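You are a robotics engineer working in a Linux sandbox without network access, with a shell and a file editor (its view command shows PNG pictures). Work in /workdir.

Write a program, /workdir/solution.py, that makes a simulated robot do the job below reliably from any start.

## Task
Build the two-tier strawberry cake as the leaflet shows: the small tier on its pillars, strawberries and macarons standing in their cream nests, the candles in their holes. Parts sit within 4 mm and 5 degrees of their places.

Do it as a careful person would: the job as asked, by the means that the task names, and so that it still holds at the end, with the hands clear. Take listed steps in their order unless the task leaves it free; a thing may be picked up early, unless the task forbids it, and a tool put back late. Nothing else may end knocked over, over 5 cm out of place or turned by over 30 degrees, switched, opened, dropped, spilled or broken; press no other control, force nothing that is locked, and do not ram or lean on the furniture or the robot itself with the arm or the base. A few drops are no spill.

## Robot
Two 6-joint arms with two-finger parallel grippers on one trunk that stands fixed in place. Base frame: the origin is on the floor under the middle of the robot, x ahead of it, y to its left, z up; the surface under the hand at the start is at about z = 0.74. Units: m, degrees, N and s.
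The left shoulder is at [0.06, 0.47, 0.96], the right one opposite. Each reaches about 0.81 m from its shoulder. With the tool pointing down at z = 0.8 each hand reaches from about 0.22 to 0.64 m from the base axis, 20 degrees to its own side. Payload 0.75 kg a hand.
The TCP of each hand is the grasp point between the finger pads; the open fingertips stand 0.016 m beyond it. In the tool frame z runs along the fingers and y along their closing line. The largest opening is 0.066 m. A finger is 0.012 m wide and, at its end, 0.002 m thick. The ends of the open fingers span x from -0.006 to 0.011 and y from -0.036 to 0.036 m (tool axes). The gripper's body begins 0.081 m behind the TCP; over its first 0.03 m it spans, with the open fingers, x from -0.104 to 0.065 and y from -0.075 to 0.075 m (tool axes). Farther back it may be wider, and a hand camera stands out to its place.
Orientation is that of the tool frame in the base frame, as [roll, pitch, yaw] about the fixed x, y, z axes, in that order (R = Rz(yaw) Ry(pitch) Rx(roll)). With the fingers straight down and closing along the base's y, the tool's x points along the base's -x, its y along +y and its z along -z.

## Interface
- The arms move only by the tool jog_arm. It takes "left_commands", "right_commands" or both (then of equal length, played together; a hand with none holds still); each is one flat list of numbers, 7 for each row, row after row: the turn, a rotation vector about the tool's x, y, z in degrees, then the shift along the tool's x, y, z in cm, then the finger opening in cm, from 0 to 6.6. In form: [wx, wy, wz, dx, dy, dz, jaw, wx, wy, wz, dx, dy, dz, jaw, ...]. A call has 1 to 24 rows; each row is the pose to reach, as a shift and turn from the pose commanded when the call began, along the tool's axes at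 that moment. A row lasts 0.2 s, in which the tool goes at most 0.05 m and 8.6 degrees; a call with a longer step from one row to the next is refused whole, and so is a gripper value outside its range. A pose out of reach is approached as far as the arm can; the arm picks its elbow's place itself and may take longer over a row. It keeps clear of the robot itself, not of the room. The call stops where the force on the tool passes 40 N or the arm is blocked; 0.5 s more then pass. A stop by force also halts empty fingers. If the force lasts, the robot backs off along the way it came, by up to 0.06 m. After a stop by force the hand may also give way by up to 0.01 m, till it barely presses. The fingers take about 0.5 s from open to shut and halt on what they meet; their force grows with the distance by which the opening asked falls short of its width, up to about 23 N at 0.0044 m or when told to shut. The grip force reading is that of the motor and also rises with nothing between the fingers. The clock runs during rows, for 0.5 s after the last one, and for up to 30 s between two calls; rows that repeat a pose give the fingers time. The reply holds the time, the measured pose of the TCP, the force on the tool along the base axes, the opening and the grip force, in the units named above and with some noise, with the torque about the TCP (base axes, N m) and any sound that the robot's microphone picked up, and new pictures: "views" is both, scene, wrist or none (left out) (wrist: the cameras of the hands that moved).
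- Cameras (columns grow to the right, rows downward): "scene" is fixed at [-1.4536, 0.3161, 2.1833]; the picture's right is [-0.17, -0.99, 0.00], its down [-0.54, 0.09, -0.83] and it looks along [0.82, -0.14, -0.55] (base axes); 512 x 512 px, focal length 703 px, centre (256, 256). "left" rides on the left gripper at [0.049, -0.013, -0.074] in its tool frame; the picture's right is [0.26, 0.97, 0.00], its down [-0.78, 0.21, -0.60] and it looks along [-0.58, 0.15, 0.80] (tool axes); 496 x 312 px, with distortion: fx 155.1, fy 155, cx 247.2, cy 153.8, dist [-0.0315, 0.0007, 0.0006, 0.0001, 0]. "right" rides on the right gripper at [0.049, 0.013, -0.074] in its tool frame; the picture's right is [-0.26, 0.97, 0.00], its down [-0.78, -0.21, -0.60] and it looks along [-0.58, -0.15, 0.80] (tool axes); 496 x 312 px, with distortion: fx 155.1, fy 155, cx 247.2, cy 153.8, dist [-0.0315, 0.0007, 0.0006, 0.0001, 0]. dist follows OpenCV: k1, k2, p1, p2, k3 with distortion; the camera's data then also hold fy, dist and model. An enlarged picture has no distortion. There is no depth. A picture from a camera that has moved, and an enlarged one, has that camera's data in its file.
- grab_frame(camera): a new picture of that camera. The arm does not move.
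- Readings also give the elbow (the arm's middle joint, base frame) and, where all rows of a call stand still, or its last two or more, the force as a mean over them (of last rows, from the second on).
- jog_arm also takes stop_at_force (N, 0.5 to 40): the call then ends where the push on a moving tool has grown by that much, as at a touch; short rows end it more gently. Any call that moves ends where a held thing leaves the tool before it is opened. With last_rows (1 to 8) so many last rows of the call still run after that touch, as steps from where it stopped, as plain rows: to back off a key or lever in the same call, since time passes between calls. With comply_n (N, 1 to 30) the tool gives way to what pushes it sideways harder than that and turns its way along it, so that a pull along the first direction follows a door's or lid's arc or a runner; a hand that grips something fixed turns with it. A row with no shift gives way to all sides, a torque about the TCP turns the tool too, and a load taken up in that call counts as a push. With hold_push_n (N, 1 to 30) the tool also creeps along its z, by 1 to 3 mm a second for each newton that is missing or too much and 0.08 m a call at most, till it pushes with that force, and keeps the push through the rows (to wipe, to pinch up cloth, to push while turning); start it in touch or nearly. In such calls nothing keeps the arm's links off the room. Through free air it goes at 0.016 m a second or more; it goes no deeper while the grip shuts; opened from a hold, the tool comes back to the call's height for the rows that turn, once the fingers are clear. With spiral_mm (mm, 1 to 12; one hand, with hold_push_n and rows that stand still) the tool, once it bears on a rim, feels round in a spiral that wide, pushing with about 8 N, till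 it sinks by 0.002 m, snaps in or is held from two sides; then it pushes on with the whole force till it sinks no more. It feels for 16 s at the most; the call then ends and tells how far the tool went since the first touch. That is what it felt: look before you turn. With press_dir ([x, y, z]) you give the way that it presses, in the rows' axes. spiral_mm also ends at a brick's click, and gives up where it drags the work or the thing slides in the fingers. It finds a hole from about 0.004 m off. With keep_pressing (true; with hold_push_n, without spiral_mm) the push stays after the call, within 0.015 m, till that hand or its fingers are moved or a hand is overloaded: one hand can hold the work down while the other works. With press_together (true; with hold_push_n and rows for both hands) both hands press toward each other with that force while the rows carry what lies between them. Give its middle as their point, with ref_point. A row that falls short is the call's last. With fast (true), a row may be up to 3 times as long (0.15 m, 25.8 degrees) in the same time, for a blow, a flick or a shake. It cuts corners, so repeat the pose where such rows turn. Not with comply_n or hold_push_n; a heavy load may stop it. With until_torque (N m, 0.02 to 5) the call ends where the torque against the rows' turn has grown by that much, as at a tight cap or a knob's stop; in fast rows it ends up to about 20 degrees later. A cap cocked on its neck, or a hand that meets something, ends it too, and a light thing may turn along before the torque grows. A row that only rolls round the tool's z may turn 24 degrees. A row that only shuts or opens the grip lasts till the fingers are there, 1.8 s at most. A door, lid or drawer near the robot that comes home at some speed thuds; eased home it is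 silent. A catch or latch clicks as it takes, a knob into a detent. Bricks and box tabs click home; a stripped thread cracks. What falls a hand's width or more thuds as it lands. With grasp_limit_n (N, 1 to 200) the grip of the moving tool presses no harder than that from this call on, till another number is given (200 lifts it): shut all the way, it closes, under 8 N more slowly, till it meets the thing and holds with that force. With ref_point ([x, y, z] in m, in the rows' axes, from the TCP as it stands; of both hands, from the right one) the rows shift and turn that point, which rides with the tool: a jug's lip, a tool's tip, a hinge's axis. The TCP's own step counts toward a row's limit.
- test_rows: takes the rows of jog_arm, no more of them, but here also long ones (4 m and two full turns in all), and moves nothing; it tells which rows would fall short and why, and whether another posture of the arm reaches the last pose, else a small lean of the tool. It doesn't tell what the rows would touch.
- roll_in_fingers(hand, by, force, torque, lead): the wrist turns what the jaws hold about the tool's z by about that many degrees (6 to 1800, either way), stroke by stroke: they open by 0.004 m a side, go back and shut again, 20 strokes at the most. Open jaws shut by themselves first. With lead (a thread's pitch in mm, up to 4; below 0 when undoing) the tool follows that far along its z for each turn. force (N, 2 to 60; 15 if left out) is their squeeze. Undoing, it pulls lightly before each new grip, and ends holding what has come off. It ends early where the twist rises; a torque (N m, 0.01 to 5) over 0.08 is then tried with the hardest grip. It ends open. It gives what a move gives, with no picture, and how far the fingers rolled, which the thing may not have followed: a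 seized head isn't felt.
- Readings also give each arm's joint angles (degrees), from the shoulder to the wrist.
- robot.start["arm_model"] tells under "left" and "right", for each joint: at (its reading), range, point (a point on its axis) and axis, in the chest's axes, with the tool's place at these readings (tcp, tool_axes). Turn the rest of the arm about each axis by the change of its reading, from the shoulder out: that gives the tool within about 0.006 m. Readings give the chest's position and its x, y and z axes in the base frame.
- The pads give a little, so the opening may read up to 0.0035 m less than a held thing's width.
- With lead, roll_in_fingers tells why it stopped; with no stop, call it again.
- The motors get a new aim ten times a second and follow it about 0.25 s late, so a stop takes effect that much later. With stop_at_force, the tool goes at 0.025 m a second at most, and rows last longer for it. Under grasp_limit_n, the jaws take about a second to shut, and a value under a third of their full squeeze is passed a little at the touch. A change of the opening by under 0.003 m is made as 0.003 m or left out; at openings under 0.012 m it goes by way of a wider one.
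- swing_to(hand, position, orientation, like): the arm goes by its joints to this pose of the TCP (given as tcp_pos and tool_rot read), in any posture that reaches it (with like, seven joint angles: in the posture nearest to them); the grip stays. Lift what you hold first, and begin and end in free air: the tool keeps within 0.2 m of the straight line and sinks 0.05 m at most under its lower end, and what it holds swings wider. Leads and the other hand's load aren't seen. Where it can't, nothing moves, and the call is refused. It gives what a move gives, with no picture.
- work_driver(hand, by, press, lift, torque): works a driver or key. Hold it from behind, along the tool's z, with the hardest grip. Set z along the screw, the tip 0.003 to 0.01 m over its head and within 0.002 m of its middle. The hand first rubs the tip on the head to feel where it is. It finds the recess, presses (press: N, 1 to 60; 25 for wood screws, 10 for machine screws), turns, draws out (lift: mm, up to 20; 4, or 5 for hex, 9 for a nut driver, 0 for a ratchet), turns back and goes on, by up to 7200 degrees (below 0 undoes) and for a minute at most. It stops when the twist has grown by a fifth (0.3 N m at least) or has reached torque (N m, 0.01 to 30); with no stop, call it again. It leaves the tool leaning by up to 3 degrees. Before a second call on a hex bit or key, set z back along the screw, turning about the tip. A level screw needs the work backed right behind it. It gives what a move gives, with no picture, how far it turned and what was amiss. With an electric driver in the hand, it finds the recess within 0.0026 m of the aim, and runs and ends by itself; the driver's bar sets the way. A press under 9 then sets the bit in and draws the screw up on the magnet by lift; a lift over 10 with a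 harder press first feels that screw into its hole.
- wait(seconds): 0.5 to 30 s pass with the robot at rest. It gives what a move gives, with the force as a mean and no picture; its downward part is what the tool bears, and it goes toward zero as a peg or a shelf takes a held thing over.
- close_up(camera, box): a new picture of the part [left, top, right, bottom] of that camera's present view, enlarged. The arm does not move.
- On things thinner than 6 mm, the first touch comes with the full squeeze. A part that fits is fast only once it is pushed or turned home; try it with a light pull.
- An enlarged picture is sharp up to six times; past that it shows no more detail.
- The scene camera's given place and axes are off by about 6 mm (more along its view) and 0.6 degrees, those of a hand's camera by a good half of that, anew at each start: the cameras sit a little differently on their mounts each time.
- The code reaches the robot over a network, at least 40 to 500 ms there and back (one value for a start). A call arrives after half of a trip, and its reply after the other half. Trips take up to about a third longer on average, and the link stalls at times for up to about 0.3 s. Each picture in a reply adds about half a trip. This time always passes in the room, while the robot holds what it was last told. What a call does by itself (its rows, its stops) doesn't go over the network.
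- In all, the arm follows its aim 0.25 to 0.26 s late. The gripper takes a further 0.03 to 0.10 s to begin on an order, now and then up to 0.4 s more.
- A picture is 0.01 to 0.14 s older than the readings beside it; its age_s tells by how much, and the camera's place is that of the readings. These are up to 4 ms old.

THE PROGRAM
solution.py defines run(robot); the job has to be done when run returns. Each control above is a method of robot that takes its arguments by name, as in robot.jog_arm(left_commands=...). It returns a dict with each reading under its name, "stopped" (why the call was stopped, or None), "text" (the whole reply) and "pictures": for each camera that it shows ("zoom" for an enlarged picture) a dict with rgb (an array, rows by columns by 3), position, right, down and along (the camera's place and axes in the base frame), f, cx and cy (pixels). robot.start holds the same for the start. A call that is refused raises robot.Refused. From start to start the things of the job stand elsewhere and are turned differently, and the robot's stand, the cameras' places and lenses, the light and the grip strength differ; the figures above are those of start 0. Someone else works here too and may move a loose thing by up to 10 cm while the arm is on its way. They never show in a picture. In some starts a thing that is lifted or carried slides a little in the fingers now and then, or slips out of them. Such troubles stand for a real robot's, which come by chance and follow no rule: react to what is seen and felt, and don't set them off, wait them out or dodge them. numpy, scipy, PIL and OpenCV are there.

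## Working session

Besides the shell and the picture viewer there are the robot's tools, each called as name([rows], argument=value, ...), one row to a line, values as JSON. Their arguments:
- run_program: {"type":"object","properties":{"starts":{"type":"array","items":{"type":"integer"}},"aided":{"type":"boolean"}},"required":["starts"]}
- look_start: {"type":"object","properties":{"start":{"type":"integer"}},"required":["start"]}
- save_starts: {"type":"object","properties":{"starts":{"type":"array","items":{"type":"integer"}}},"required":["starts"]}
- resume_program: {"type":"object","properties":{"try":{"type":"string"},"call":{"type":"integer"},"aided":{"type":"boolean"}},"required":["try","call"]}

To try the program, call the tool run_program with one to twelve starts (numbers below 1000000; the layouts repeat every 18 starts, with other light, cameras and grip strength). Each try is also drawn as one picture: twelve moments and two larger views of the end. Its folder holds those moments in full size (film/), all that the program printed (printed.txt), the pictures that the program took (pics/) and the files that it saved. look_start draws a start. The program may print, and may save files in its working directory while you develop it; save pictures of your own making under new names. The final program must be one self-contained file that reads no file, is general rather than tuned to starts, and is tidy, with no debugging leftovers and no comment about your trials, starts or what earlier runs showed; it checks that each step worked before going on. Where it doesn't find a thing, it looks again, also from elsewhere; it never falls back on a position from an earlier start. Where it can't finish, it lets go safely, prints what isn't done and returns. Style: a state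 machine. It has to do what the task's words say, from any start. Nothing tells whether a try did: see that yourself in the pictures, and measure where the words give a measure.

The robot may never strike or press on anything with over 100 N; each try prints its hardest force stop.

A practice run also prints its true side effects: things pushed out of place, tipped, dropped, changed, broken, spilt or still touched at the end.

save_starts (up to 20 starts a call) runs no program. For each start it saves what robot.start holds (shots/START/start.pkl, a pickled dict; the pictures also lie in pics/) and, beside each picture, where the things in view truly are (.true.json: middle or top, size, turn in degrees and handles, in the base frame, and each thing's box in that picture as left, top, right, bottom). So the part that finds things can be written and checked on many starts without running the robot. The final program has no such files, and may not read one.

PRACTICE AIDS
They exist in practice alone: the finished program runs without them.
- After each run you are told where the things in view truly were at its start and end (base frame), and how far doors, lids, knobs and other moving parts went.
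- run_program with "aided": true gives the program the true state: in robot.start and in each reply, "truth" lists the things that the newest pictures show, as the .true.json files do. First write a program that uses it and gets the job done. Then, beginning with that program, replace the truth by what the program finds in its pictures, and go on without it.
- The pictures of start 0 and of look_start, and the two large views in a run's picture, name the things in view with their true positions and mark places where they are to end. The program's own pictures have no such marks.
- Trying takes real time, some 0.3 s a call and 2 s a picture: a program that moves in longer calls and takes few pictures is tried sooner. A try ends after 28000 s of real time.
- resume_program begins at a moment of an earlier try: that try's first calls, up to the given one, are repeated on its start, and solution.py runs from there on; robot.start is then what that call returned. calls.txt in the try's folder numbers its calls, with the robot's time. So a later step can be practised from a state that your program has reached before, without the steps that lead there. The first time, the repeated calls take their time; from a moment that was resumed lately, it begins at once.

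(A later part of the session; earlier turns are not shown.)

```bash
cd /workdir; wc -l src/*.py dev/*.py; cat src/10_geometry.py src/20_arm.py
```

```text
   113 src/10_geometry.py
   263 src/20_arm.py
   187 src/30_vision.py
   191 src/40_shapes.py
   127 src/50_calibration.py
   201 src/55_world.py
   137 src/60_search.py
    75 src/65_looking.py
   166 src/70_planning.py
   206 src/80_handling.py
   159 src/85_hauling.py
   134 dev/base.py
    57 dev/devtools.py
    22 dev/e1.py
    21 dev/e2.py
    25 dev/e3.py
     7 dev/f.py
    49 dev/fing.py
    86 dev/fit.py
    21 dev/fit2.py
    30 dev/fit3.py
    31 dev/fit4.py
    21 dev/fric.py
    33 dev/id.py
    11 dev/id2.py
    16 dev/kin0.py
  1845 dev/lib.py
  1585 dev/lib_old.py
    16 dev/mk.py
    15 dev/mont.py
    65 dev/off.py
    26 dev/s.py
     4 dev/sub.py
    13 dev/sum.py
    11 dev/sum2.py
    13 dev/t.py
    17 dev/t10.py
    21 dev/t11.py
    16 dev/t12.py
    10 dev/t13.py
    29 dev/t2.py
    32 dev/t3.py
    34 dev/t4.py
    10 dev/t5.py
    24 dev/t6.py
    14 dev/t7.py
    18 dev/t8.py
    10 dev/t9.py
     7 dev/tr.py
  6224 total
import copy
from contextlib import contextmanager
from itertools import product

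import cv2
import numpy as np
from scipy import ndimage
from scipy.optimize import least_squares
from scipy.spatial.transform import Rotation

X, Y, Z = np.eye(3)
MM = 0.001


class Trouble(Exception):
    """A step did not work; the state machine decides how to go on."""


# ---------------------------------------------------------------------------
# Poses (4 x 4 matrices; metres and degrees; most helpers work on stacks)
# ---------------------------------------------------------------------------

def norm(v):
    return np.sqrt(np.einsum('...i,...i', v, v))


def unit(v):
    return v / np.maximum(norm(v), 1e-12)[..., None]


def pose(rotation=np.eye(3), position=np.zeros(3)):
    rotation, position = np.asarray(rotation, float), np.asarray(position, float)
    T = np.zeros(np.broadcast_shapes(rotation.shape[:-2], position.shape[:-1]) + (4, 4))
    T[..., :3, :3], T[..., :3, 3], T[..., 3, 3] = rotation, position, 1
    return T


def shift(position):
    return pose(position=position)


def turn(axis, degrees):
    """Turn about the x, y or z axis (axis = 0, 1, 2)."""
    angle = np.radians(degrees)
    i, j = (axis + 1) % 3, (axis + 2) % 3
    T = np.zeros(np.shape(angle) + (4, 4))
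    T[..., axis, axis] = T[..., 3, 3] = 1
    T[..., i, i] = T[..., j, j] = np.cos(angle)
    T[..., j, i], T[..., i, j] = np.sin(angle), -np.sin(angle)
    return T


def invert(T):
    back = np.swapaxes(T[..., :3, :3], -1, -2)
    return pose(back, -(back @ T[..., :3, 3:])[..., 0])


def apply(T, points):
    """Points [n, 3] carried by each of the poses T: [..., n, 3]."""
    return np.asarray(points, float) @ np.swapaxes(T[..., :3, :3], -1, -2) + T[..., None, :3, 3]


def place_of(T):
    return T[..., :3, 3]


def axis_of(T):
    return T[..., :3, 2]


def nudge(x):
    """Pose from a shift in mm and a rotation vector in degrees."""
    x = np.asarray(x, float)
    return pose(Rotation.from_rotvec(x[..., 3:], degrees=True).as_matrix(), x[..., :3] * MM)


def as_nudge(T):
    turned = Rotation.from_matrix(T[..., :3, :3]).as_rotvec(degrees=True)
    return np.concatenate([place_of(T) / MM, turned], -1)


def blend(A, B, t):
    """Poses on the straight way from A to B."""
    return A @ nudge(np.multiply.outer(t, as_nudge(invert(A) @ B)))


def frame_along(axis, position=np.zeros(3)):
    """A frame whose z is the axis and whose y is level."""
    axis = unit(np.asarray(axis, float))
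    side = np.cross(Z, axis)
    side = unit(np.where(norm(side)[..., None] < 1e-6, Y, side))
    return pose(np.stack([np.cross(side, axis), side, axis], -1), position)


def angle_between(a, b):
    return np.degrees(np.arccos(np.clip(np.sum(unit(a) * unit(b), -1), -1, 1)))


def heading(v):
    return np.degrees(np.arctan2(v[..., 1], v[..., 0]))


def circle(count, start=0.0):
    angle = np.radians(start) + np.arange(count) * 2 * np.pi / count
    return np.stack([np.cos(angle), np.sin(angle), 0 * angle], -1)


def combinations(*choices):
    return [c.ravel() for c in np.meshgrid(*choices, indexing='ij')]


def ease(t):
    return t * t * (3 - 2 * t)
# ---------------------------------------------------------------------------
# The arms: kinematics, and motion that makes up for sag and joint friction
# ---------------------------------------------------------------------------

UPPER_ARM = np.array([0.0595, 0, 0.3])
FOREARM = 0.3
WRIST_TO_TCP = 0.1998
JOINT_LOW = np.array([-120, -70, 25, -165, 9, -167.0])
JOINT_HIGH = np.array([120, 66, 160, 165, 120, 167.0])
PARK = np.array([0, -35, 110, 0, 85, 0.0])
OPEN = 0.066
SAG = np.array([0, 0.18, 0.22, 1.1, 0.6, 0])             # degrees per N m of weight
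FRICTION = np.array([0.28, 0.66, 0.3, 0.1, 0.1, 0.1])   # half the dead band, degrees
RUN_UP = np.array([0.6, 1.1, 0.6, 0.4, 0.6, 0.4])       # a detour long enough to free every joint


class Arm:
    """One arm. Poses and joints are true ones: the readings plus calibrated offsets."""

    def __init__(self, robot, name):
        self.robot, self.name = robot, name
        self.side = 1 if name == 'left' else -1
        self.shoulder = np.array([0.06, 0.47 * self.side, 0.96])
        self.offsets = np.zeros(6)
        self.load = (0.0, np.zeros(3))          # mass and its place in the tool frame
        self.held = self.grip = None            # the thing in the fingers and its pose in the tool frame
        self.take(robot.start)
        self.stated_mount = invert(self.read_pose) @ camera_pose(robot.start['pictures'][name])
        self.mount = self.stated_mount
        self.lens = robot.start['pictures'][name]
        self.white = np.full(3, 190.0)          # how this camera sees white
        self.jaw = self.width
        self.bias = np.zeros(6)                 # what the model of the sag misses
        self.forget_aim()

    # Kinematics

    def links(self, q):
        """The frames of the six joints and of the tool."""
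        q, s = np.asarray(q, float), self.side
        steps = [shift(self.shoulder) @ turn(2, -s * q[..., 0]), turn(1, q[..., 1]),
                 shift(UPPER_ARM) @ turn(1, q[..., 2]), shift(FOREARM * Z) @ turn(2, -s * q[..., 3]),
                 turn(1, q[..., 4]), turn(2, -s * q[..., 5]), shift(WRIST_TO_TCP * Z)]
        frames = steps[:1]
        for step in steps[1:]:
            frames.append(frames[-1] @ step)
        return frames

    def forward(self, q):
        return self.links(q)[-1]

    def solve(self, T):
        """Joint angles for tool poses; nan where the arm is too short."""
        s, upper = self.side, norm(UPPER_ARM)
        wrist = place_of(T) - WRIST_TO_TCP * axis_of(T) - self.shoulder
        cosine = (norm(wrist) ** 2 - upper ** 2 - FOREARM ** 2) / (2 * upper * FOREARM)
        bend = np.arccos(np.where(np.abs(cosine) <= 1, cosine, np.nan))
        kink = np.arctan2(UPPER_ARM[0], UPPER_ARM[2])
        lean = (np.arctan2(norm(wrist[..., :2]), wrist[..., 2]) - kink
                - np.arctan2(FOREARM * np.sin(bend), upper + FOREARM * np.cos(bend)))
        M = invert(turn(2, heading(wrist)) @ turn(1, np.degrees(lean + bend + kink))) @ T
        return np.degrees(np.stack([
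            -s * np.arctan2(wrist[..., 1], wrist[..., 0]), lean, bend + kink,
            -s * np.arctan2(M[..., 1, 2], M[..., 0, 2]), np.arccos(np.clip(M[..., 2, 2], -1, 1)),
            -s * np.arctan2(M[..., 2, 1], -M[..., 2, 0])], -1))

    def within_limits(self, q, slack=0.0):
        read = q - self.offsets
        return np.all((read > JOINT_LOW - slack) & (read < JOINT_HIGH + slack), -1)

    def weight_torques(self, q):
        frames = self.links(q)
        masses = [(1, 0.8, 0.65 * UPPER_ARM), (2, 0.32, 0.105 * Z), (3, 0.41, -0.06 * Z), (4, 0.12, 0.045 * Z),
                  (5, 0.55, [-0.01, 0, 0.11]), (6, *self.load)]
        torques = np.zeros(np.shape(q))
        for j in range(1, 6):
            axis = frames[j][..., :3, 1] if j in (1, 2, 4) else -self.side * axis_of(frames[j])
            for link, mass, at in masses:
                if link >= j:
                    lever = place_of(frames[link] @ shift(at)) - place_of(frames[j])
                    torques[..., j] += np.sum(np.cross(lever, -9.81 * mass * Z) * axis, -1)
        return torques

    @property
    def q(self):
        return self.read_q + self.offsets

    @property
    def tool(self):
        return self.forward(self.q)

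    # Talking to the robot

    def take(self, reply):
        """Keep a reply's readings. The joint angles come rounded; the tool's place refines them."""
        turned = Rotation.from_euler('xyz', reply[self.name + '_tool_rot'], degrees=True)
        self.read_pose = pose(turned.as_matrix(), reply[self.name + '_tcp_pos'])
        self.width = reply[self.name + '_gripper_width']
        self.force = np.array(reply[self.name + '_ft_force'])
        self.read_q = np.delete(np.array(reply[self.name + '_joint angles'], float), 2)
        self.refine(self.read_pose, turn_weight=1)

    def refine(self, tool, turn_weight):
        weights = np.repeat([1.0, turn_weight], 3)
        here = invert(self.forward(self.read_q))
        slopes = as_nudge(here @ self.forward(self.read_q + 0.01 * np.eye(6))).T / 0.01 * weights[:, None]
        miss = as_nudge(here @ tool) * weights
        self.read_q = self.read_q + np.linalg.solve(slopes.T @ slopes + np.eye(6), slopes.T @ miss)

    def lead(self, read_q):
        """How far the aims must lead the joints to hold them there without the help of friction."""
        return self.bias - SAG * self.weight_torques(read_q)

    def forget_aim(self):
        """The robot has set its own aim (at the start or at a stop): take it to be where the arm is."""
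        self.aim = self.read_q + self.lead(self.read_q)
        self.aim_known = False
        self.sense = np.zeros(6)                # which way each joint was last pulled against its friction

    def renew_aim(self):
        """In free air: give the robot an absolute aim, since rows only count from the last one."""
        aim = self.read_q + self.lead(self.read_q)
        T = self.forward(aim)
        angles = Rotation.from_matrix(T[:3, :3]).as_euler('xyz', degrees=True)
        try:
            self.take(self.robot.swing_to(hand=self.name, position=place_of(T).tolist(),
                                          orientation=angles.tolist(), like=np.insert(aim, 2, 0).tolist()))
        except self.robot.Refused:
            return
        self.aim, self.aim_known = aim, True

    def aims_along(self, path):
        """Aims for a path of true joint angles; they lead each joint by its friction band while it moves."""
        path = np.vstack([path, path[-1]]) - self.offsets
        speed = np.diff(path[:-1], axis=0)
        direction = np.clip(30 * speed / np.maximum(np.abs(speed).max(0), 1e-9), -1, 1)
        direction = np.vstack([direction[:1] / 2, direction, direction[-1:]]) * (np.abs(speed).sum(0) > 0.12)
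        self.sense = direction[-1]
        return path + self.lead(path) + FRICTION * direction

    def joints_along(self, tools):
        path = self.solve(tools)
        if not self.within_limits(path, slack=3.5).all() or np.abs(np.diff(path, axis=0)).max() > 25:
            raise Trouble(f'the {self.name} arm cannot follow that line')
        return path

    def follow(self, path, **options):
        follow({self: path}, **options)

    def swing(self, goal):
        """Move straight in joint space."""
        way = self.forward(np.linspace(self.q, goal, 21))
        steps = as_nudge(invert(way[:-1]) @ way[1:])
        rows = max(norm(steps[:, :3]).max() * 20 / 45, norm(steps[:, 3:]).max() * 20 / 11,
                   np.abs(goal - self.q).max() / 11)
        self.follow(self.q + np.outer(ease(np.linspace(0, 1, int(rows) + 5)), goal - self.q), learn=0.1, fast=True)

    def glide(self, goal, speed=0.04):
        """Move the tool along a straight line."""
        self.follow(self.joints_along(blend(self.tool, goal, soft_shares(self.tool, goal, speed))))

    def miss(self, goal, point=np.zeros(3)):
        return (apply(goal, [point]) - apply(self.tool, [point]))[0]

    def is_primed(self, onward):
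        """Whether the joints would take the tool straight on, with none of them left behind by its friction."""
        step = self.solve(shift(0.02 * onward) @ self.tool) - self.q
        lag = np.clip(step, -FRICTION * (1 + self.sense), FRICTION * (1 - self.sense))
        return norm(self.miss(self.forward(self.q + lag))) < 1.2 * MM

    def settle(self, goal, onward=-Z, point=np.zeros(3), within=0.7 * MM):
        """Come to a pose again and again, every joint the way it will go on, till a point of the tool is in line."""
        q = self.solve(goal)
        run_up = np.where(self.solve(shift(10 * MM * onward) @ goal) > q, -RUN_UP, RUN_UP)
        for learn in (0.8, 0.6, 0.5, 0.4, 0.3, 0.3):
            if norm(np.cross(self.miss(goal, point), onward)) < within and self.is_primed(onward):
                return
            self.follow(np.vstack([np.linspace(self.q, q + run_up, 4),
                                   q + np.outer(np.linspace(1, 0, 9)[1:] ** 1.6, run_up)]), learn=learn)
            within += 0.05 * MM

    def advance(self, step):
        """Shift the aim and nothing else; returns how far the tool fell short of that step."""
        before = self.tool
        shares = ease(np.linspace(0, 1, int(np.sqrt(3 * norm(step) / MM)) + 2))
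        path = self.solve(shift(np.outer(np.append(shares[1:], 1), step)) @ before) - self.q
        if not self.within_limits(path + self.q, slack=4).all():
            raise Trouble(f'the {self.name} arm is at the end of its reach')
        sag = self.lead(self.read_q + path) - self.lead(self.read_q)
        send({self: self.aim + path + sag})
        return norm(step) - (place_of(self.tool) - place_of(before)) @ unit(step)

    def set_jaw(self, opening, force=None):
        self.jaw = opening
        send({self: [self.aim] * 3}, **({} if force is None else {'grasp_limit_n': force}))

    def look(self, box=(0, 0, 496, 312)):
        """An enlarged picture, with the true pose of the camera."""
        picture = self.robot.close_up(camera=self.name, box=[int(b) for b in box])['pictures']['zoom']
        self.refine(camera_pose(picture) @ invert(self.stated_mount), turn_weight=10)
        return View(picture, self)

    def look_at(self, target, radius):
        """A picture that just holds a ball of that radius."""
        camera, lens = self.tool @ self.mount, self.lens
        seen = apply(invert(camera) @ frame_along(target - place_of(camera), target), radius * circle(12))
        flat = seen[:, :2] / np.maximum(seen[:, 2:], 0.02)
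        flat /= 1 - lens.get('dist', [0])[0] * np.sum(flat ** 2, 1, keepdims=True)
        pixels, frame = flat * lens['f'] + [lens['cx'], lens['cy']], np.array(lens['rgb'].shape[1::-1])
        size = frame * np.clip((np.ptp(pixels, axis=0) / frame).max(), 1 / 6, 1)
        corner = np.clip((pixels.min(0) + pixels.max(0) - size) / 2, 0, frame - size)
        return self.look([*corner, *(corner + size)])


def soft_shares(start, goal, speed):
    """How far along a straight move each row is, with a soft start and end."""
    step = as_nudge(invert(start) @ goal)
    rows = max(norm(step[:3]) * MM / speed / 0.2, norm(step[3:]) / 3, np.sqrt(3 * norm(step[:3])))
    return ease(np.linspace(0, 1, int(rows) + 3))


def send(aims, **options):
    """Play each arm's joint aims as rows, together; raises Trouble where the robot ends the call early."""
    arms, aims = list(aims), list(np.stack(list(aims.values()), 1))
    robot, aim = arms[0].robot, np.array([arm.aim for arm in arms])

    def tools(joints):
        return np.array([arm.forward(q) for arm, q in zip(arms, joints)])

    while aims:
        rows, begin = [], tools(aim)
        while aims and len(rows) < 24:
            steps = as_nudge(invert(tools(aim)) @ tools(aims[0]))
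            size = max(norm(steps[:, :3]).max() / 47, norm(steps[:, 3:]).max() / 8.2) / (3 if options.get('fast') else 1)
            aim = aims.pop(0) if size <= 1 else aim + (aims[0] - aim) / np.ceil(size + 0.1)
            row = as_nudge(invert(begin) @ tools(aim))
            rows.append(np.column_stack([row[:, 3:], row[:, :3] / 10, [min(arm.jaw * 100, 6.6) for arm in arms]]))
        commands = {arm.name + '_commands': own.ravel().tolist() for arm, own in zip(arms, np.swapaxes(rows, 0, 1))}
        try:
            reply = robot.jog_arm(**commands, **options)
            fault = reply['stopped'] or ('out of reach' in reply['text'] and 'out of reach')
        except robot.Refused as refusal:
            reply, fault = None, f'refused ({refusal})'
        for arm, own in zip(arms, aim):
            arm.aim = own
            if reply:
                arm.take(reply)
            if fault:
                arm.forget_aim()
        if fault:
            raise Trouble(f'a move ended early: {fault}')


def follow(paths, learn=0.25, **options):
    """Move arms through true joint angles, beginning at the present ones. The last miss refines their models."""
    send({arm: arm.aims_along(path) for arm, path in paths.items()}, **options)
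    for arm, path in paths.items():
        arm.bias += learn * (np.abs(arm.sense) > 0.3) * np.clip(path[-1] - arm.q, -0.8, 0.8)


def camera_pose(picture):
    u, _, v = np.linalg.svd(np.stack([picture['right'], picture['down'], picture['along']], 1))
    return pose(u @ v, picture['position'])
```

```bash
cd /workdir; cat src/30_vision.py src/40_shapes.py
```

```text
# ---------------------------------------------------------------------------
# Pictures, colours, and fitting known shapes to the edges in pictures
# ---------------------------------------------------------------------------

STEP = np.array([1, 2, 3, 3, 2, 0, -2, -3, -3, -2, -1]) / 11     # filters along a line, in half pixels
BESIDE = np.array([1, 0, 1, 0, 1] + [0] * 10)


def ramp(x, low, high):
    return np.clip((x - low) / (high - low), 0, 1)


class Tones:
    """Colours (1 = the white of the cream) and how much they look like each material, from 0 to 1."""

    def __init__(self, rgb):
        total = rgb.sum(-1) + 0.05
        self.red, self.blue = (rgb[..., 0] - rgb[..., 1]) / total, (rgb[..., 2] - rgb[..., 1]) / total
        self.light = total / 3

    def icing(self):
        return ramp(self.red + self.blue, 0, 0.13) * ramp(self.red, 0.32, 0.2) * ramp(self.light, 0.2, 0.4)

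    def cream(self):
        return ramp(self.red + self.blue, 0.13, 0) * ramp(self.light, 0.2, 0.4)

    def hole(self):
        return ramp(self.light, 1.1, 0.2)

    def board(self):
        return ramp(self.red + self.blue, -0.03, -0.25)

    def berry(self):
        green = self.light * (1 - self.red - self.blue)
        return ramp(self.red + self.blue / 2, 0.08, 0.22) * ramp(green, 0.75, 0.45) * ramp(self.light, 0.04, 0.12)

    def macaron(self):
        return ramp(-self.red - self.blue / 3, -0.01, 0.09) * ramp(self.blue, -0.3, -0.22) * ramp(self.light, 0.1, 0.25)

    def white(self):
        return ramp(np.hypot(self.red, self.blue), 0.09, 0.02) * ramp(self.light, 0.3, 0.55)

    def wood(self):
        return (ramp(np.abs(self.red + 0.8 * self.blue), 0.05, 0.02) * ramp(np.abs(self.blue + 0.085), 0.07, 0.045)
                * ramp(self.light, 0.17, 0.27))

    def candle(self):
        return ramp(self.blue - self.red, 0.03, 0.17) * ramp(self.light, 0.3, 0.5)


class View:
    """A picture without distortion, the true pose of its camera, and the part that nothing hides."""

    def __init__(self, picture, arm, opening=None):
        self.arm, self.read_q = arm, arm.read_q
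        self.camera = arm.tool @ arm.mount
        self.f, self.centre = picture['f'], np.array([picture['cx'], picture['cy']])
        self.rgb = cv2.GaussianBlur(picture['rgb'].astype(np.float32), (0, 0), 0.7) / arm.white.astype(np.float32)
        self.clear = np.zeros(self.rgb.shape[:2], np.uint8)
        self.clear[2:-2, 2:-2] = 1
        for finger in finger_points(opening or arm.width):
            self.hide(apply(arm.tool, finger))

    def project(self, points, camera=None):
        """Pixels of points [..., 3], and their depths."""
        camera = self.camera if camera is None else camera
        seen = (points - place_of(camera)) @ camera[:3, :3]
        depth = seen[..., 2]
        return self.centre + self.f * seen[..., :2] / np.maximum(depth, 1e-4)[..., None], depth

    def cover(self, points, margin=2):
        """The pixels that the hull of some points covers."""
        mask = np.zeros_like(self.clear)
        pixels, depth = self.project(points)
        if np.sum(depth > 0.004) > 2:
            hull = cv2.convexHull(np.clip(pixels[depth > 0.004], -2e4, 2e4).astype(np.int32))
            cv2.fillConvexPoly(mask, hull, 1)
            cv2.polylines(mask, [hull], True, 1, int(2 * margin) + 1)
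        return mask > 0

    def hide(self, points, margin=1.2 * MM):
        distance = max(np.median(norm(points - place_of(self.camera))), 0.09)
        self.clear = self.clear * ~self.cover(points, 2 + margin * self.f / distance)

    def sample(self, image, pixels):
        flat = np.clip(np.nan_to_num(pixels.reshape(-1, 2)) - 0.5, -9, 9999).astype(np.float32)
        grid = np.pad(flat, ((0, -len(flat) % 512 + 512), (0, 0))).reshape(-1, 512, 2)
        values = cv2.remap(image, grid, None, cv2.INTER_LINEAR).reshape((-1,) + image.shape[2:])
        return values[:len(flat)].reshape(pixels.shape[:-1] + image.shape[2:])

    def read(self, material, points):
        """How much the points look like a material, and which of them are in plain view."""
        return self.read_image(material(Tones(self.rgb)), points)

    def read_image(self, image, points):
        pixels, depth = self.project(points)
        return self.sample(np.float32(image), pixels), (self.sample(self.clear, pixels) > 0) & (depth > 0.02)

    def shows(self, points):
        return self.read_image(self.clear, points)[1]


def vote(views, material, points, least=2):
    """How much the points look like a material, as a mean over the views that show them."""
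    total, count = np.zeros((2,) + points.shape[:-1], np.float32)
    for view in views:
        likeness, shown = view.read(material, points)
        total += likeness * shown
        count += shown
    return total / np.maximum(count, least)


def edge_equations(view, shape, frame, local, reach, floor):
    """Seek a shape's outline within reach of where its pose, local to a frame, puts it.

    Returns, for each edge found, its offset in mm and how a nudge of the frame changes that offset,
    and the number of outline points in plain view.
    """
    T = frame @ local
    camera = invert(T) @ view.camera
    points, normals, kinds = shape.outline(place_of(camera))
    pixels, depth = view.project(points, camera)
    shown = (depth > 0.02) & (view.sample(view.clear, pixels) > 0) & (apply(T, points)[:, 2] > floor)
    points, normals, kinds, pixels, depth = (a[shown] for a in (points, normals, kinds, pixels, depth))
    if len(points) < 6:
        return np.zeros(0), np.zeros((0, 6)), len(points)
    slant = (normals @ camera[:3, :3])[:, :2]
    gain = view.f * MM / depth / norm(slant)                    # pixels for a mm along the normal
    span = int(np.clip(reach * np.median(gain), 2, 70))
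    steps = np.arange(-span - 3, span + 3.01, 0.5)
    line = pixels[:, None] + steps[:, None] * unit(slant)[:, None]
    colours = view.sample(view.rgb, line)
    profile = np.choose(kinds[:, None], [material(Tones(colours)) for material in shape.materials])
    if shape.shaded:
        inside, outside = (ndimage.correlate1d(profile, side / 3) for side in (BESIDE, BESIDE[::-1]))
        drop = norm(ndimage.correlate1d(colours, STEP, axis=1)) / (colours.mean(-1) + 0.35)
        strength = np.sqrt(np.minimum(drop, 0.6)) * (0.15 + inside) * (1.15 - 0.85 * outside) * (drop > 0.07) / 1.1
    else:
        strength = drop = ndimage.correlate1d(profile, STEP)
    strength = strength * (drop == ndimage.maximum_filter1d(drop, 3)) * (np.abs(steps) <= span)
    strength *= ndimage.minimum_filter1d(view.sample(view.clear, line), 7)
    peaks = strength * (1 - 0.4 * np.abs(steps) / span)
    best = np.clip(np.argmax(peaks, 1), 1, len(steps) - 2)
    before, peak, after = (drop[np.arange(len(best)), best + k] for k in (-1, 0, 1))
    found = strength[np.arange(len(best)), best] > (0.1 if shape.shaded else 0.2)
    offsets = (steps[best] + 0.25 * (before - after) / np.minimum(before - 2 * peak + after, -1e-6)) / gain
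    points, normals = apply(local, points), normals @ local[:3, :3].T
    slopes = np.hstack([normals, np.cross(points, normals) / MM * np.pi / 180])
    return offsets[found], slopes[found], len(points)


class Fit:
    """The pose of a shape that best explains the edges in some views.

    freedom: how far (mm, degrees) the pose may be from the guess, along and about the axes of a frame;
    if none is given, they are the base's axes, drawn through the shape's middle.
    Each view may be off by a little by itself (slop), and may show the shape a little too thick or too thin.
    """

    def __init__(self, shape, guess, views, freedom, reach=5.0, floor=0.0, slop=(0.6, 0.2), frame=None):
        frame = shift(apply(guess, [shape.middle])[0]) if frame is None else frame
        local = invert(frame) @ guess
        grains = [norm(place_of(view.camera) - place_of(frame)) / view.f / MM for view in views]   # mm a pixel
        stiffness = np.concatenate([freedom] + [[*np.repeat(slop, 3), 0.12 + 0.2 * grain] for grain in grains]) ** -2.0
        x = np.zeros(len(stiffness))
        own = x[6:].reshape(-1, 7)
        self.shown, self.matched = np.zeros((2, len(views)))
        for reach in np.geomspace(reach, min(reach, 0.9), 6):
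            edges = [edge_equations(view, shape, frame @ nudge(off[:6]), local, reach, floor)
                     for view, off in zip(views, own)]
            step = np.zeros(len(x))
            for _ in range(4):
                H, g = np.diag(stiffness), -stiffness * x
                for k, (offsets, slopes, self.shown[k]) in enumerate(edges):
                    J = np.zeros((len(slopes), len(x)))
                    J[:, :6] = J[:, 7 * k + 6:7 * k + 12] = slopes
                    J[:, 7 * k + 12] = 1
                    left, noise = offsets - own[k, 6] - J @ step, 0.12 + 0.3 * grains[k]
                    weights = min(1, 30 / max(len(left), 1)) / (noise ** 2 * (1 + (left / (noise + reach / 5)) ** 2))
                    H, g = H + J.T * weights @ J, g + J.T * weights @ (offsets - own[k, 6])
                    self.matched[k] = np.sum(np.abs(left) < 2.5 * noise)
                step = np.linalg.solve(H, g)
            x += step
            frame = frame @ nudge(step[:6])
        self.pose, self.moved = frame @ local, norm(x[:3]) * MM
        self.covariance = np.linalg.inv(H)[:6, :6]
        self.support = self.matched.sum() / max(self.shown.sum(), 10)
# ---------------------------------------------------------------------------
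# The shapes of the hand and of the cake's parts (written in mm)
# ---------------------------------------------------------------------------

TABLE = 0.74
CAKE_HEIGHT, CAKE_RADIUS, BOARD_RADIUS = 0.076, 0.1089, 0.13
NEST_HEIGHT, BOARD_HEIGHT = 0.007, 0.008
HOLES = turn(2, 45 + 90 * np.arange(4)) @ shift(0.04293 * X)
ROUND_NESTS = turn(2, 45 + 90 * np.arange(4)) @ shift(0.085 * X)
SQUARE_NESTS = turn(2, 90 * np.arange(4)) @ shift(0.088 * X)
CANDLE_HOLES = turn(2, 90 + 72 * np.arange(5)) @ shift(0.042 * X)
FINGER = np.array([  # z, x from, x to, y from, y to (from the gripping face)
    [16, -1, 9, 0, 2], [-2, -8, 12, 0, 10], [-20, -15, 16, 3, 18.5], [-35, -22, 23, 3, 23], [-50, -30, 30, 3, 23],
    [-72, -22, 22, 0, 23]]) * MM


def finger_points(opening, count=23):
    """Points along the four long edges of each finger, in the tool frame."""
    z = np.linspace(FINGER[-1, 0], FINGER[0, 0], count)
    x0, x1, y0, y1 = (np.interp(z, FINGER[::-1, 0], FINGER[::-1, k]) for k in range(1, 5))
    edges = np.vstack([np.stack([x, y + opening / 2, z], 1) for x in (x0, x1) for y in (y0, y1)])
    return edges, edges * [1, -1, 1]


def tube_outline(centres, tangents, radius, eye):
    normals = unit(np.cross(tangents, centres - eye))
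    return np.vstack([centres + radius * normals, centres - radius * normals]), np.vstack([normals, -normals])


def rim_outline(centre, radius, count, eye, far_side=False):
    outward = circle(count, 3)
    points = centre + radius * outward
    normals = unit(np.cross(np.cross(Z, outward), points - eye))
    normals *= np.sign(np.sum(normals * outward, 1))[:, None]
    keep = (np.sum((eye - points) * outward, 1) < -0.005) | (not far_side)
    return points[keep], normals[keep]


def round_nest_outline(centre, eye):
    return tube_outline(centre + 3.5 * MM * Z + 17.96 * MM * circle(24), np.cross(Z, circle(24)), 3.33 * MM, eye)


def join_outlines(*groups):
    pieces = [(*piece, np.full(len(piece[0]), kind)) for kind, group in enumerate(groups) for piece in group]
    return [np.concatenate(column) for column in zip(*pieces)]


class Solid:
    """A body turned about z, made of convex pieces. Each is a list of (radius, z) from its foot up."""
    cell, border = 0.5 * MM, 0.04
    shaded = False          # its colour fades toward its outline, so any sharp change of colour counts as an edge

    def __init__(self, *pieces, materials=()):
        self.pieces, self.materials = [np.array(piece) * MM for piece in pieces], materials
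        profile = np.vstack(self.pieces)
        self.radius, self.foot, self.top = profile[:, 0].max(), profile[:, 1].min(), profile[:, 1].max()
        self.middle = (self.foot + self.top) / 2 * Z
        self.size = np.hypot(self.radius, (self.top - self.foot) / 2)
        self.corner = np.array([0, self.foot - self.border])
        r, z = np.meshgrid(np.arange(0, self.radius + self.border, self.cell),
                           np.arange(self.corner[1], self.top + self.border, self.cell), indexing='ij')
        inside = r <= self.radius_at(z)
        self.field = (ndimage.distance_transform_edt(~inside) - ndimage.distance_transform_edt(inside)) * self.cell
        self.rings = [np.vstack([r * circle(48) + z * Z for r, z in piece]) for piece in self.pieces]
        levels = np.linspace(self.foot, self.top, int((self.top - self.foot) / 0.007) + 2)
        self.skin = np.vstack([self.radius_at(z) * circle(8) + z * Z for z in levels])

    def radius_at(self, z):
        return np.max([np.interp(z, piece[:, 1], piece[:, 0], -1, -1) for piece in self.pieces], 0)

    def distance(self, points):
        cells = (np.stack([norm(points[..., :2]), points[..., 2]], -1) - self.corner) / self.cell
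        near = np.clip(np.round(cells), 0, np.array(self.field.shape) - 1).astype(int)
        return self.field[near[..., 0], near[..., 1]] + np.maximum(norm(cells - near) - 1, 0) * self.cell

    def outline(self, eye):
        """Points of the silhouette, the normals of the planes that touch it there, and their materials."""
        gaze = frame_along(self.middle - eye)[:3, :3]
        hulls = []
        for rings in self.rings[:len(self.materials)]:
            seen = (rings - eye) @ gaze
            corners = rings[cv2.convexHull(np.float32(seen[:, :2] / seen[:, 2:]), returnPoints=False)[:, 0]]
            corners = np.vstack([corners, corners[0]])
            hulls.append((corners, unit(np.cross(corners[1:] - eye, corners[:-1] - eye))))
        groups = []
        for corners, normals in hulls:
            along = np.append(0, np.cumsum(norm(np.diff(unit(corners - eye), axis=0)))) * norm(self.middle - eye)
            index = np.interp(np.arange(0, along[-1], 1.5 * MM), along, np.arange(len(corners)))
            first = index.astype(int)
            points = corners[first] + (index - first)[:, None] * (corners[first + 1] - corners[first])
            free = np.all([((points - eye) @ sides.T).max(1) > -0.05 * MM for _, sides in hulls], 0)
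            groups.append([(points[free], normals[first][free])])
        return join_outlines(*groups)


class Block:
    def __init__(self, low, high):
        self.middle, self.half = np.add(low, high) / 2 * MM, np.subtract(high, low) / 2 * MM
        self.size = norm(self.half)
        self.skin = self.middle + self.half * np.stack(combinations(*[(-1, 1)] * 3), 1)

    def distance(self, points):
        beyond = np.abs(points - self.middle) - self.half
        return norm(np.maximum(beyond, 0)) + np.minimum(beyond.max(-1), 0)

    def spheres(self, radius):
        """Centres and radii of spheres that stand in for the block."""
        spans = np.maximum(self.half - 0.85 * radius * MM, 0)
        lines = [np.linspace(-span, span, int(np.ceil(2 * span / (1.3 * radius * MM))) + 1) for span in spans]
        return np.column_stack([self.middle + np.stack(combinations(*lines), 1), np.full(np.prod(
            [len(line) for line in lines]), radius * MM)])


class LargeTier(Solid):
    """Its origin is the middle of its top; x points at a square nest."""
    name, rim = 'large tier', BOARD_RADIUS * circle(60)

    def __init__(self):
        super().__init__([(130, -76), (130, -66)], [(117, -66), (117, -56)], [(110, -56), (110, 0)],
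                         [(106, 0), (106, 7)], materials=(Tones.cream, Tones.hole, Tones.icing))

    def outline(self, eye):
        cream = [round_nest_outline(centre, eye) for centre in place_of(ROUND_NESTS)]
        spread = np.linspace(-0.65, 0.65, 6)[:, None]
        for nest in SQUARE_NESTS:
            for out, along in ((13.27 * X, 15.06 * Y), (15.06 * Y, 13.27 * X)):
                for sign in (1, -1):
                    centres = apply(nest, (sign * out + spread * along + 3.5 * Z) * MM)
                    cream.append(tube_outline(centres, nest[:3, :3] @ along, 3.2 * MM, eye))
        holes = [rim_outline(centre - 1.3 * MM * Z, 7.31 * MM, 24, eye) for centre in place_of(HOLES)]
        return join_outlines(cream, holes, [rim_outline(-0.5 * MM * Z, CAKE_RADIUS, 120, eye, far_side=True)])


class SmallTier(Solid):
    """Its origin is the middle of its top; x points at a handle and y at a candle's hole."""
    name, rack, turns = 'small tier', None, turn(2, [0])
    handles = [Block((78.5, -14, -51), (84, 14, -24)), Block((-84, -14, -51), (-78.5, 14, -24)),
               Block((-84, -14, -51), (84, 14, -48))]

    def __init__(self):
        super().__init__([(54.5, -42), (54.5, 0)], [(67, -51), (67, -48)], [(61, -48), (61, -42)], [(55, -61), (55, -51)],
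                         [(21.5, 0), (21.5, 7)], materials=(Tones.icing, Tones.cream, Tones.hole))
        self.size = 0.09
        self.skin = np.vstack([self.skin] + [handle.skin for handle in self.handles])
        self.rim = np.vstack([self.radius * circle(32), self.handles[2].skin, 0.084 * circle(2)])

    def distance(self, points):
        return np.min([super().distance(points)] + [handle.distance(points) for handle in self.handles], 0)

    def outline(self, eye):
        holes = [rim_outline(centre - 1.6 * MM * Z, 3.0 * MM, 12, eye) for centre in place_of(CANDLE_HOLES)]
        return join_outlines([rim_outline(-0.5 * MM * Z, 54 * MM, 70, eye, far_side=True)],
                             [round_nest_outline(np.zeros(3), eye)], holes)


class Part(Solid):
    """A small part. At the start it may stand in a rack: home is then its origin's height and its axis' tilt."""
    shaded = True
    turns = turn(2, np.arange(0, 360, 7.5))     # the turns that leave it as it was

    def __init__(self, name, pieces, materials, count, home, rack=None, flips=False):
        super().__init__(*pieces, materials=materials)
        self.name, self.count, self.home, self.tilt = name, count, TABLE + home[0] * MM, home[1]
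        self.flips = flips                      # it is the same either way up
        self.rack = rack and Solid([(rack[0], 0), (rack[0], rack[1])])


LARGE_TIER, SMALL_TIER = LargeTier(), SmallTier()
STRAWBERRY = Part('strawberry', [[(12.2, 1), (14.6, 5), (15.7, 9), (16, 13), (15.3, 17), (14, 21), (12.3, 25), (10.2, 29),
                                  (7.5, 33), (5, 36), (1.8, 38.3)], [(11, 0), (11, 1)]], [Tones.berry], 5, home=(0, 0))
PILLAR = Part('pillar', [[(7, 0), (7, 104)]], [Tones.white], 4, home=(6, 0), rack=(36, 24), flips=True)
MACARON = Part('macaron', [[(3, -10), (10, -9.5), (16, -8.2), (17.7, -6), (18, -4.4), (18, 4.4), (17.7, 6), (16, 8.2),
                            (10, 9.5), (3, 10)]], [Tones.macaron], 4, home=(24, 90), rack=(38, 12), flips=True)
CANDLE = Part('candle', [[(3.8, 9), (3.8, 58), (1, 63)], [(7, 0), (7, 9)], [(2.5, -16), (2.5, 0)]],
              [Tones.candle, Tones.white], 5, home=(24, 0), rack=(32, 24))
ROBOT_BODY = [Block((-400, -620, 0), (175, 620, 835)), Block((-100, 380, 800), (170, 560, 1020)),
              Block((-100, -560, 800), (170, -380, 1020))]
HAND = np.vstack([Block((-25, -75, -97), (25, 75, -72)).spheres(15), Block((25, -22, -105), (65, 22, -72)).spheres(16),
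                  Block((-108, -25, -135), (20, 25, -95)).spheres(24), Block((-28, -28, -225), (28, 28, -130)).spheres(34)])


def finger_spheres():
    rows = []
    for z in np.array([15, 12, 9, 5, 0, -6, -13, -21, -30, -41, -53, -64]) * MM:
        x0, x1, y0, y1 = (np.interp(z, FINGER[::-1, 0], FINGER[::-1, k]) for k in range(1, 5))
        radius = (y1 - y0) / 2
        rows += [(x, side * (y0 + radius), z, radius) for x in np.linspace(x0 + radius, x1 - radius, 3) for side in (1, -1)]
    return np.array(rows)


FINGERS = finger_spheres()
```

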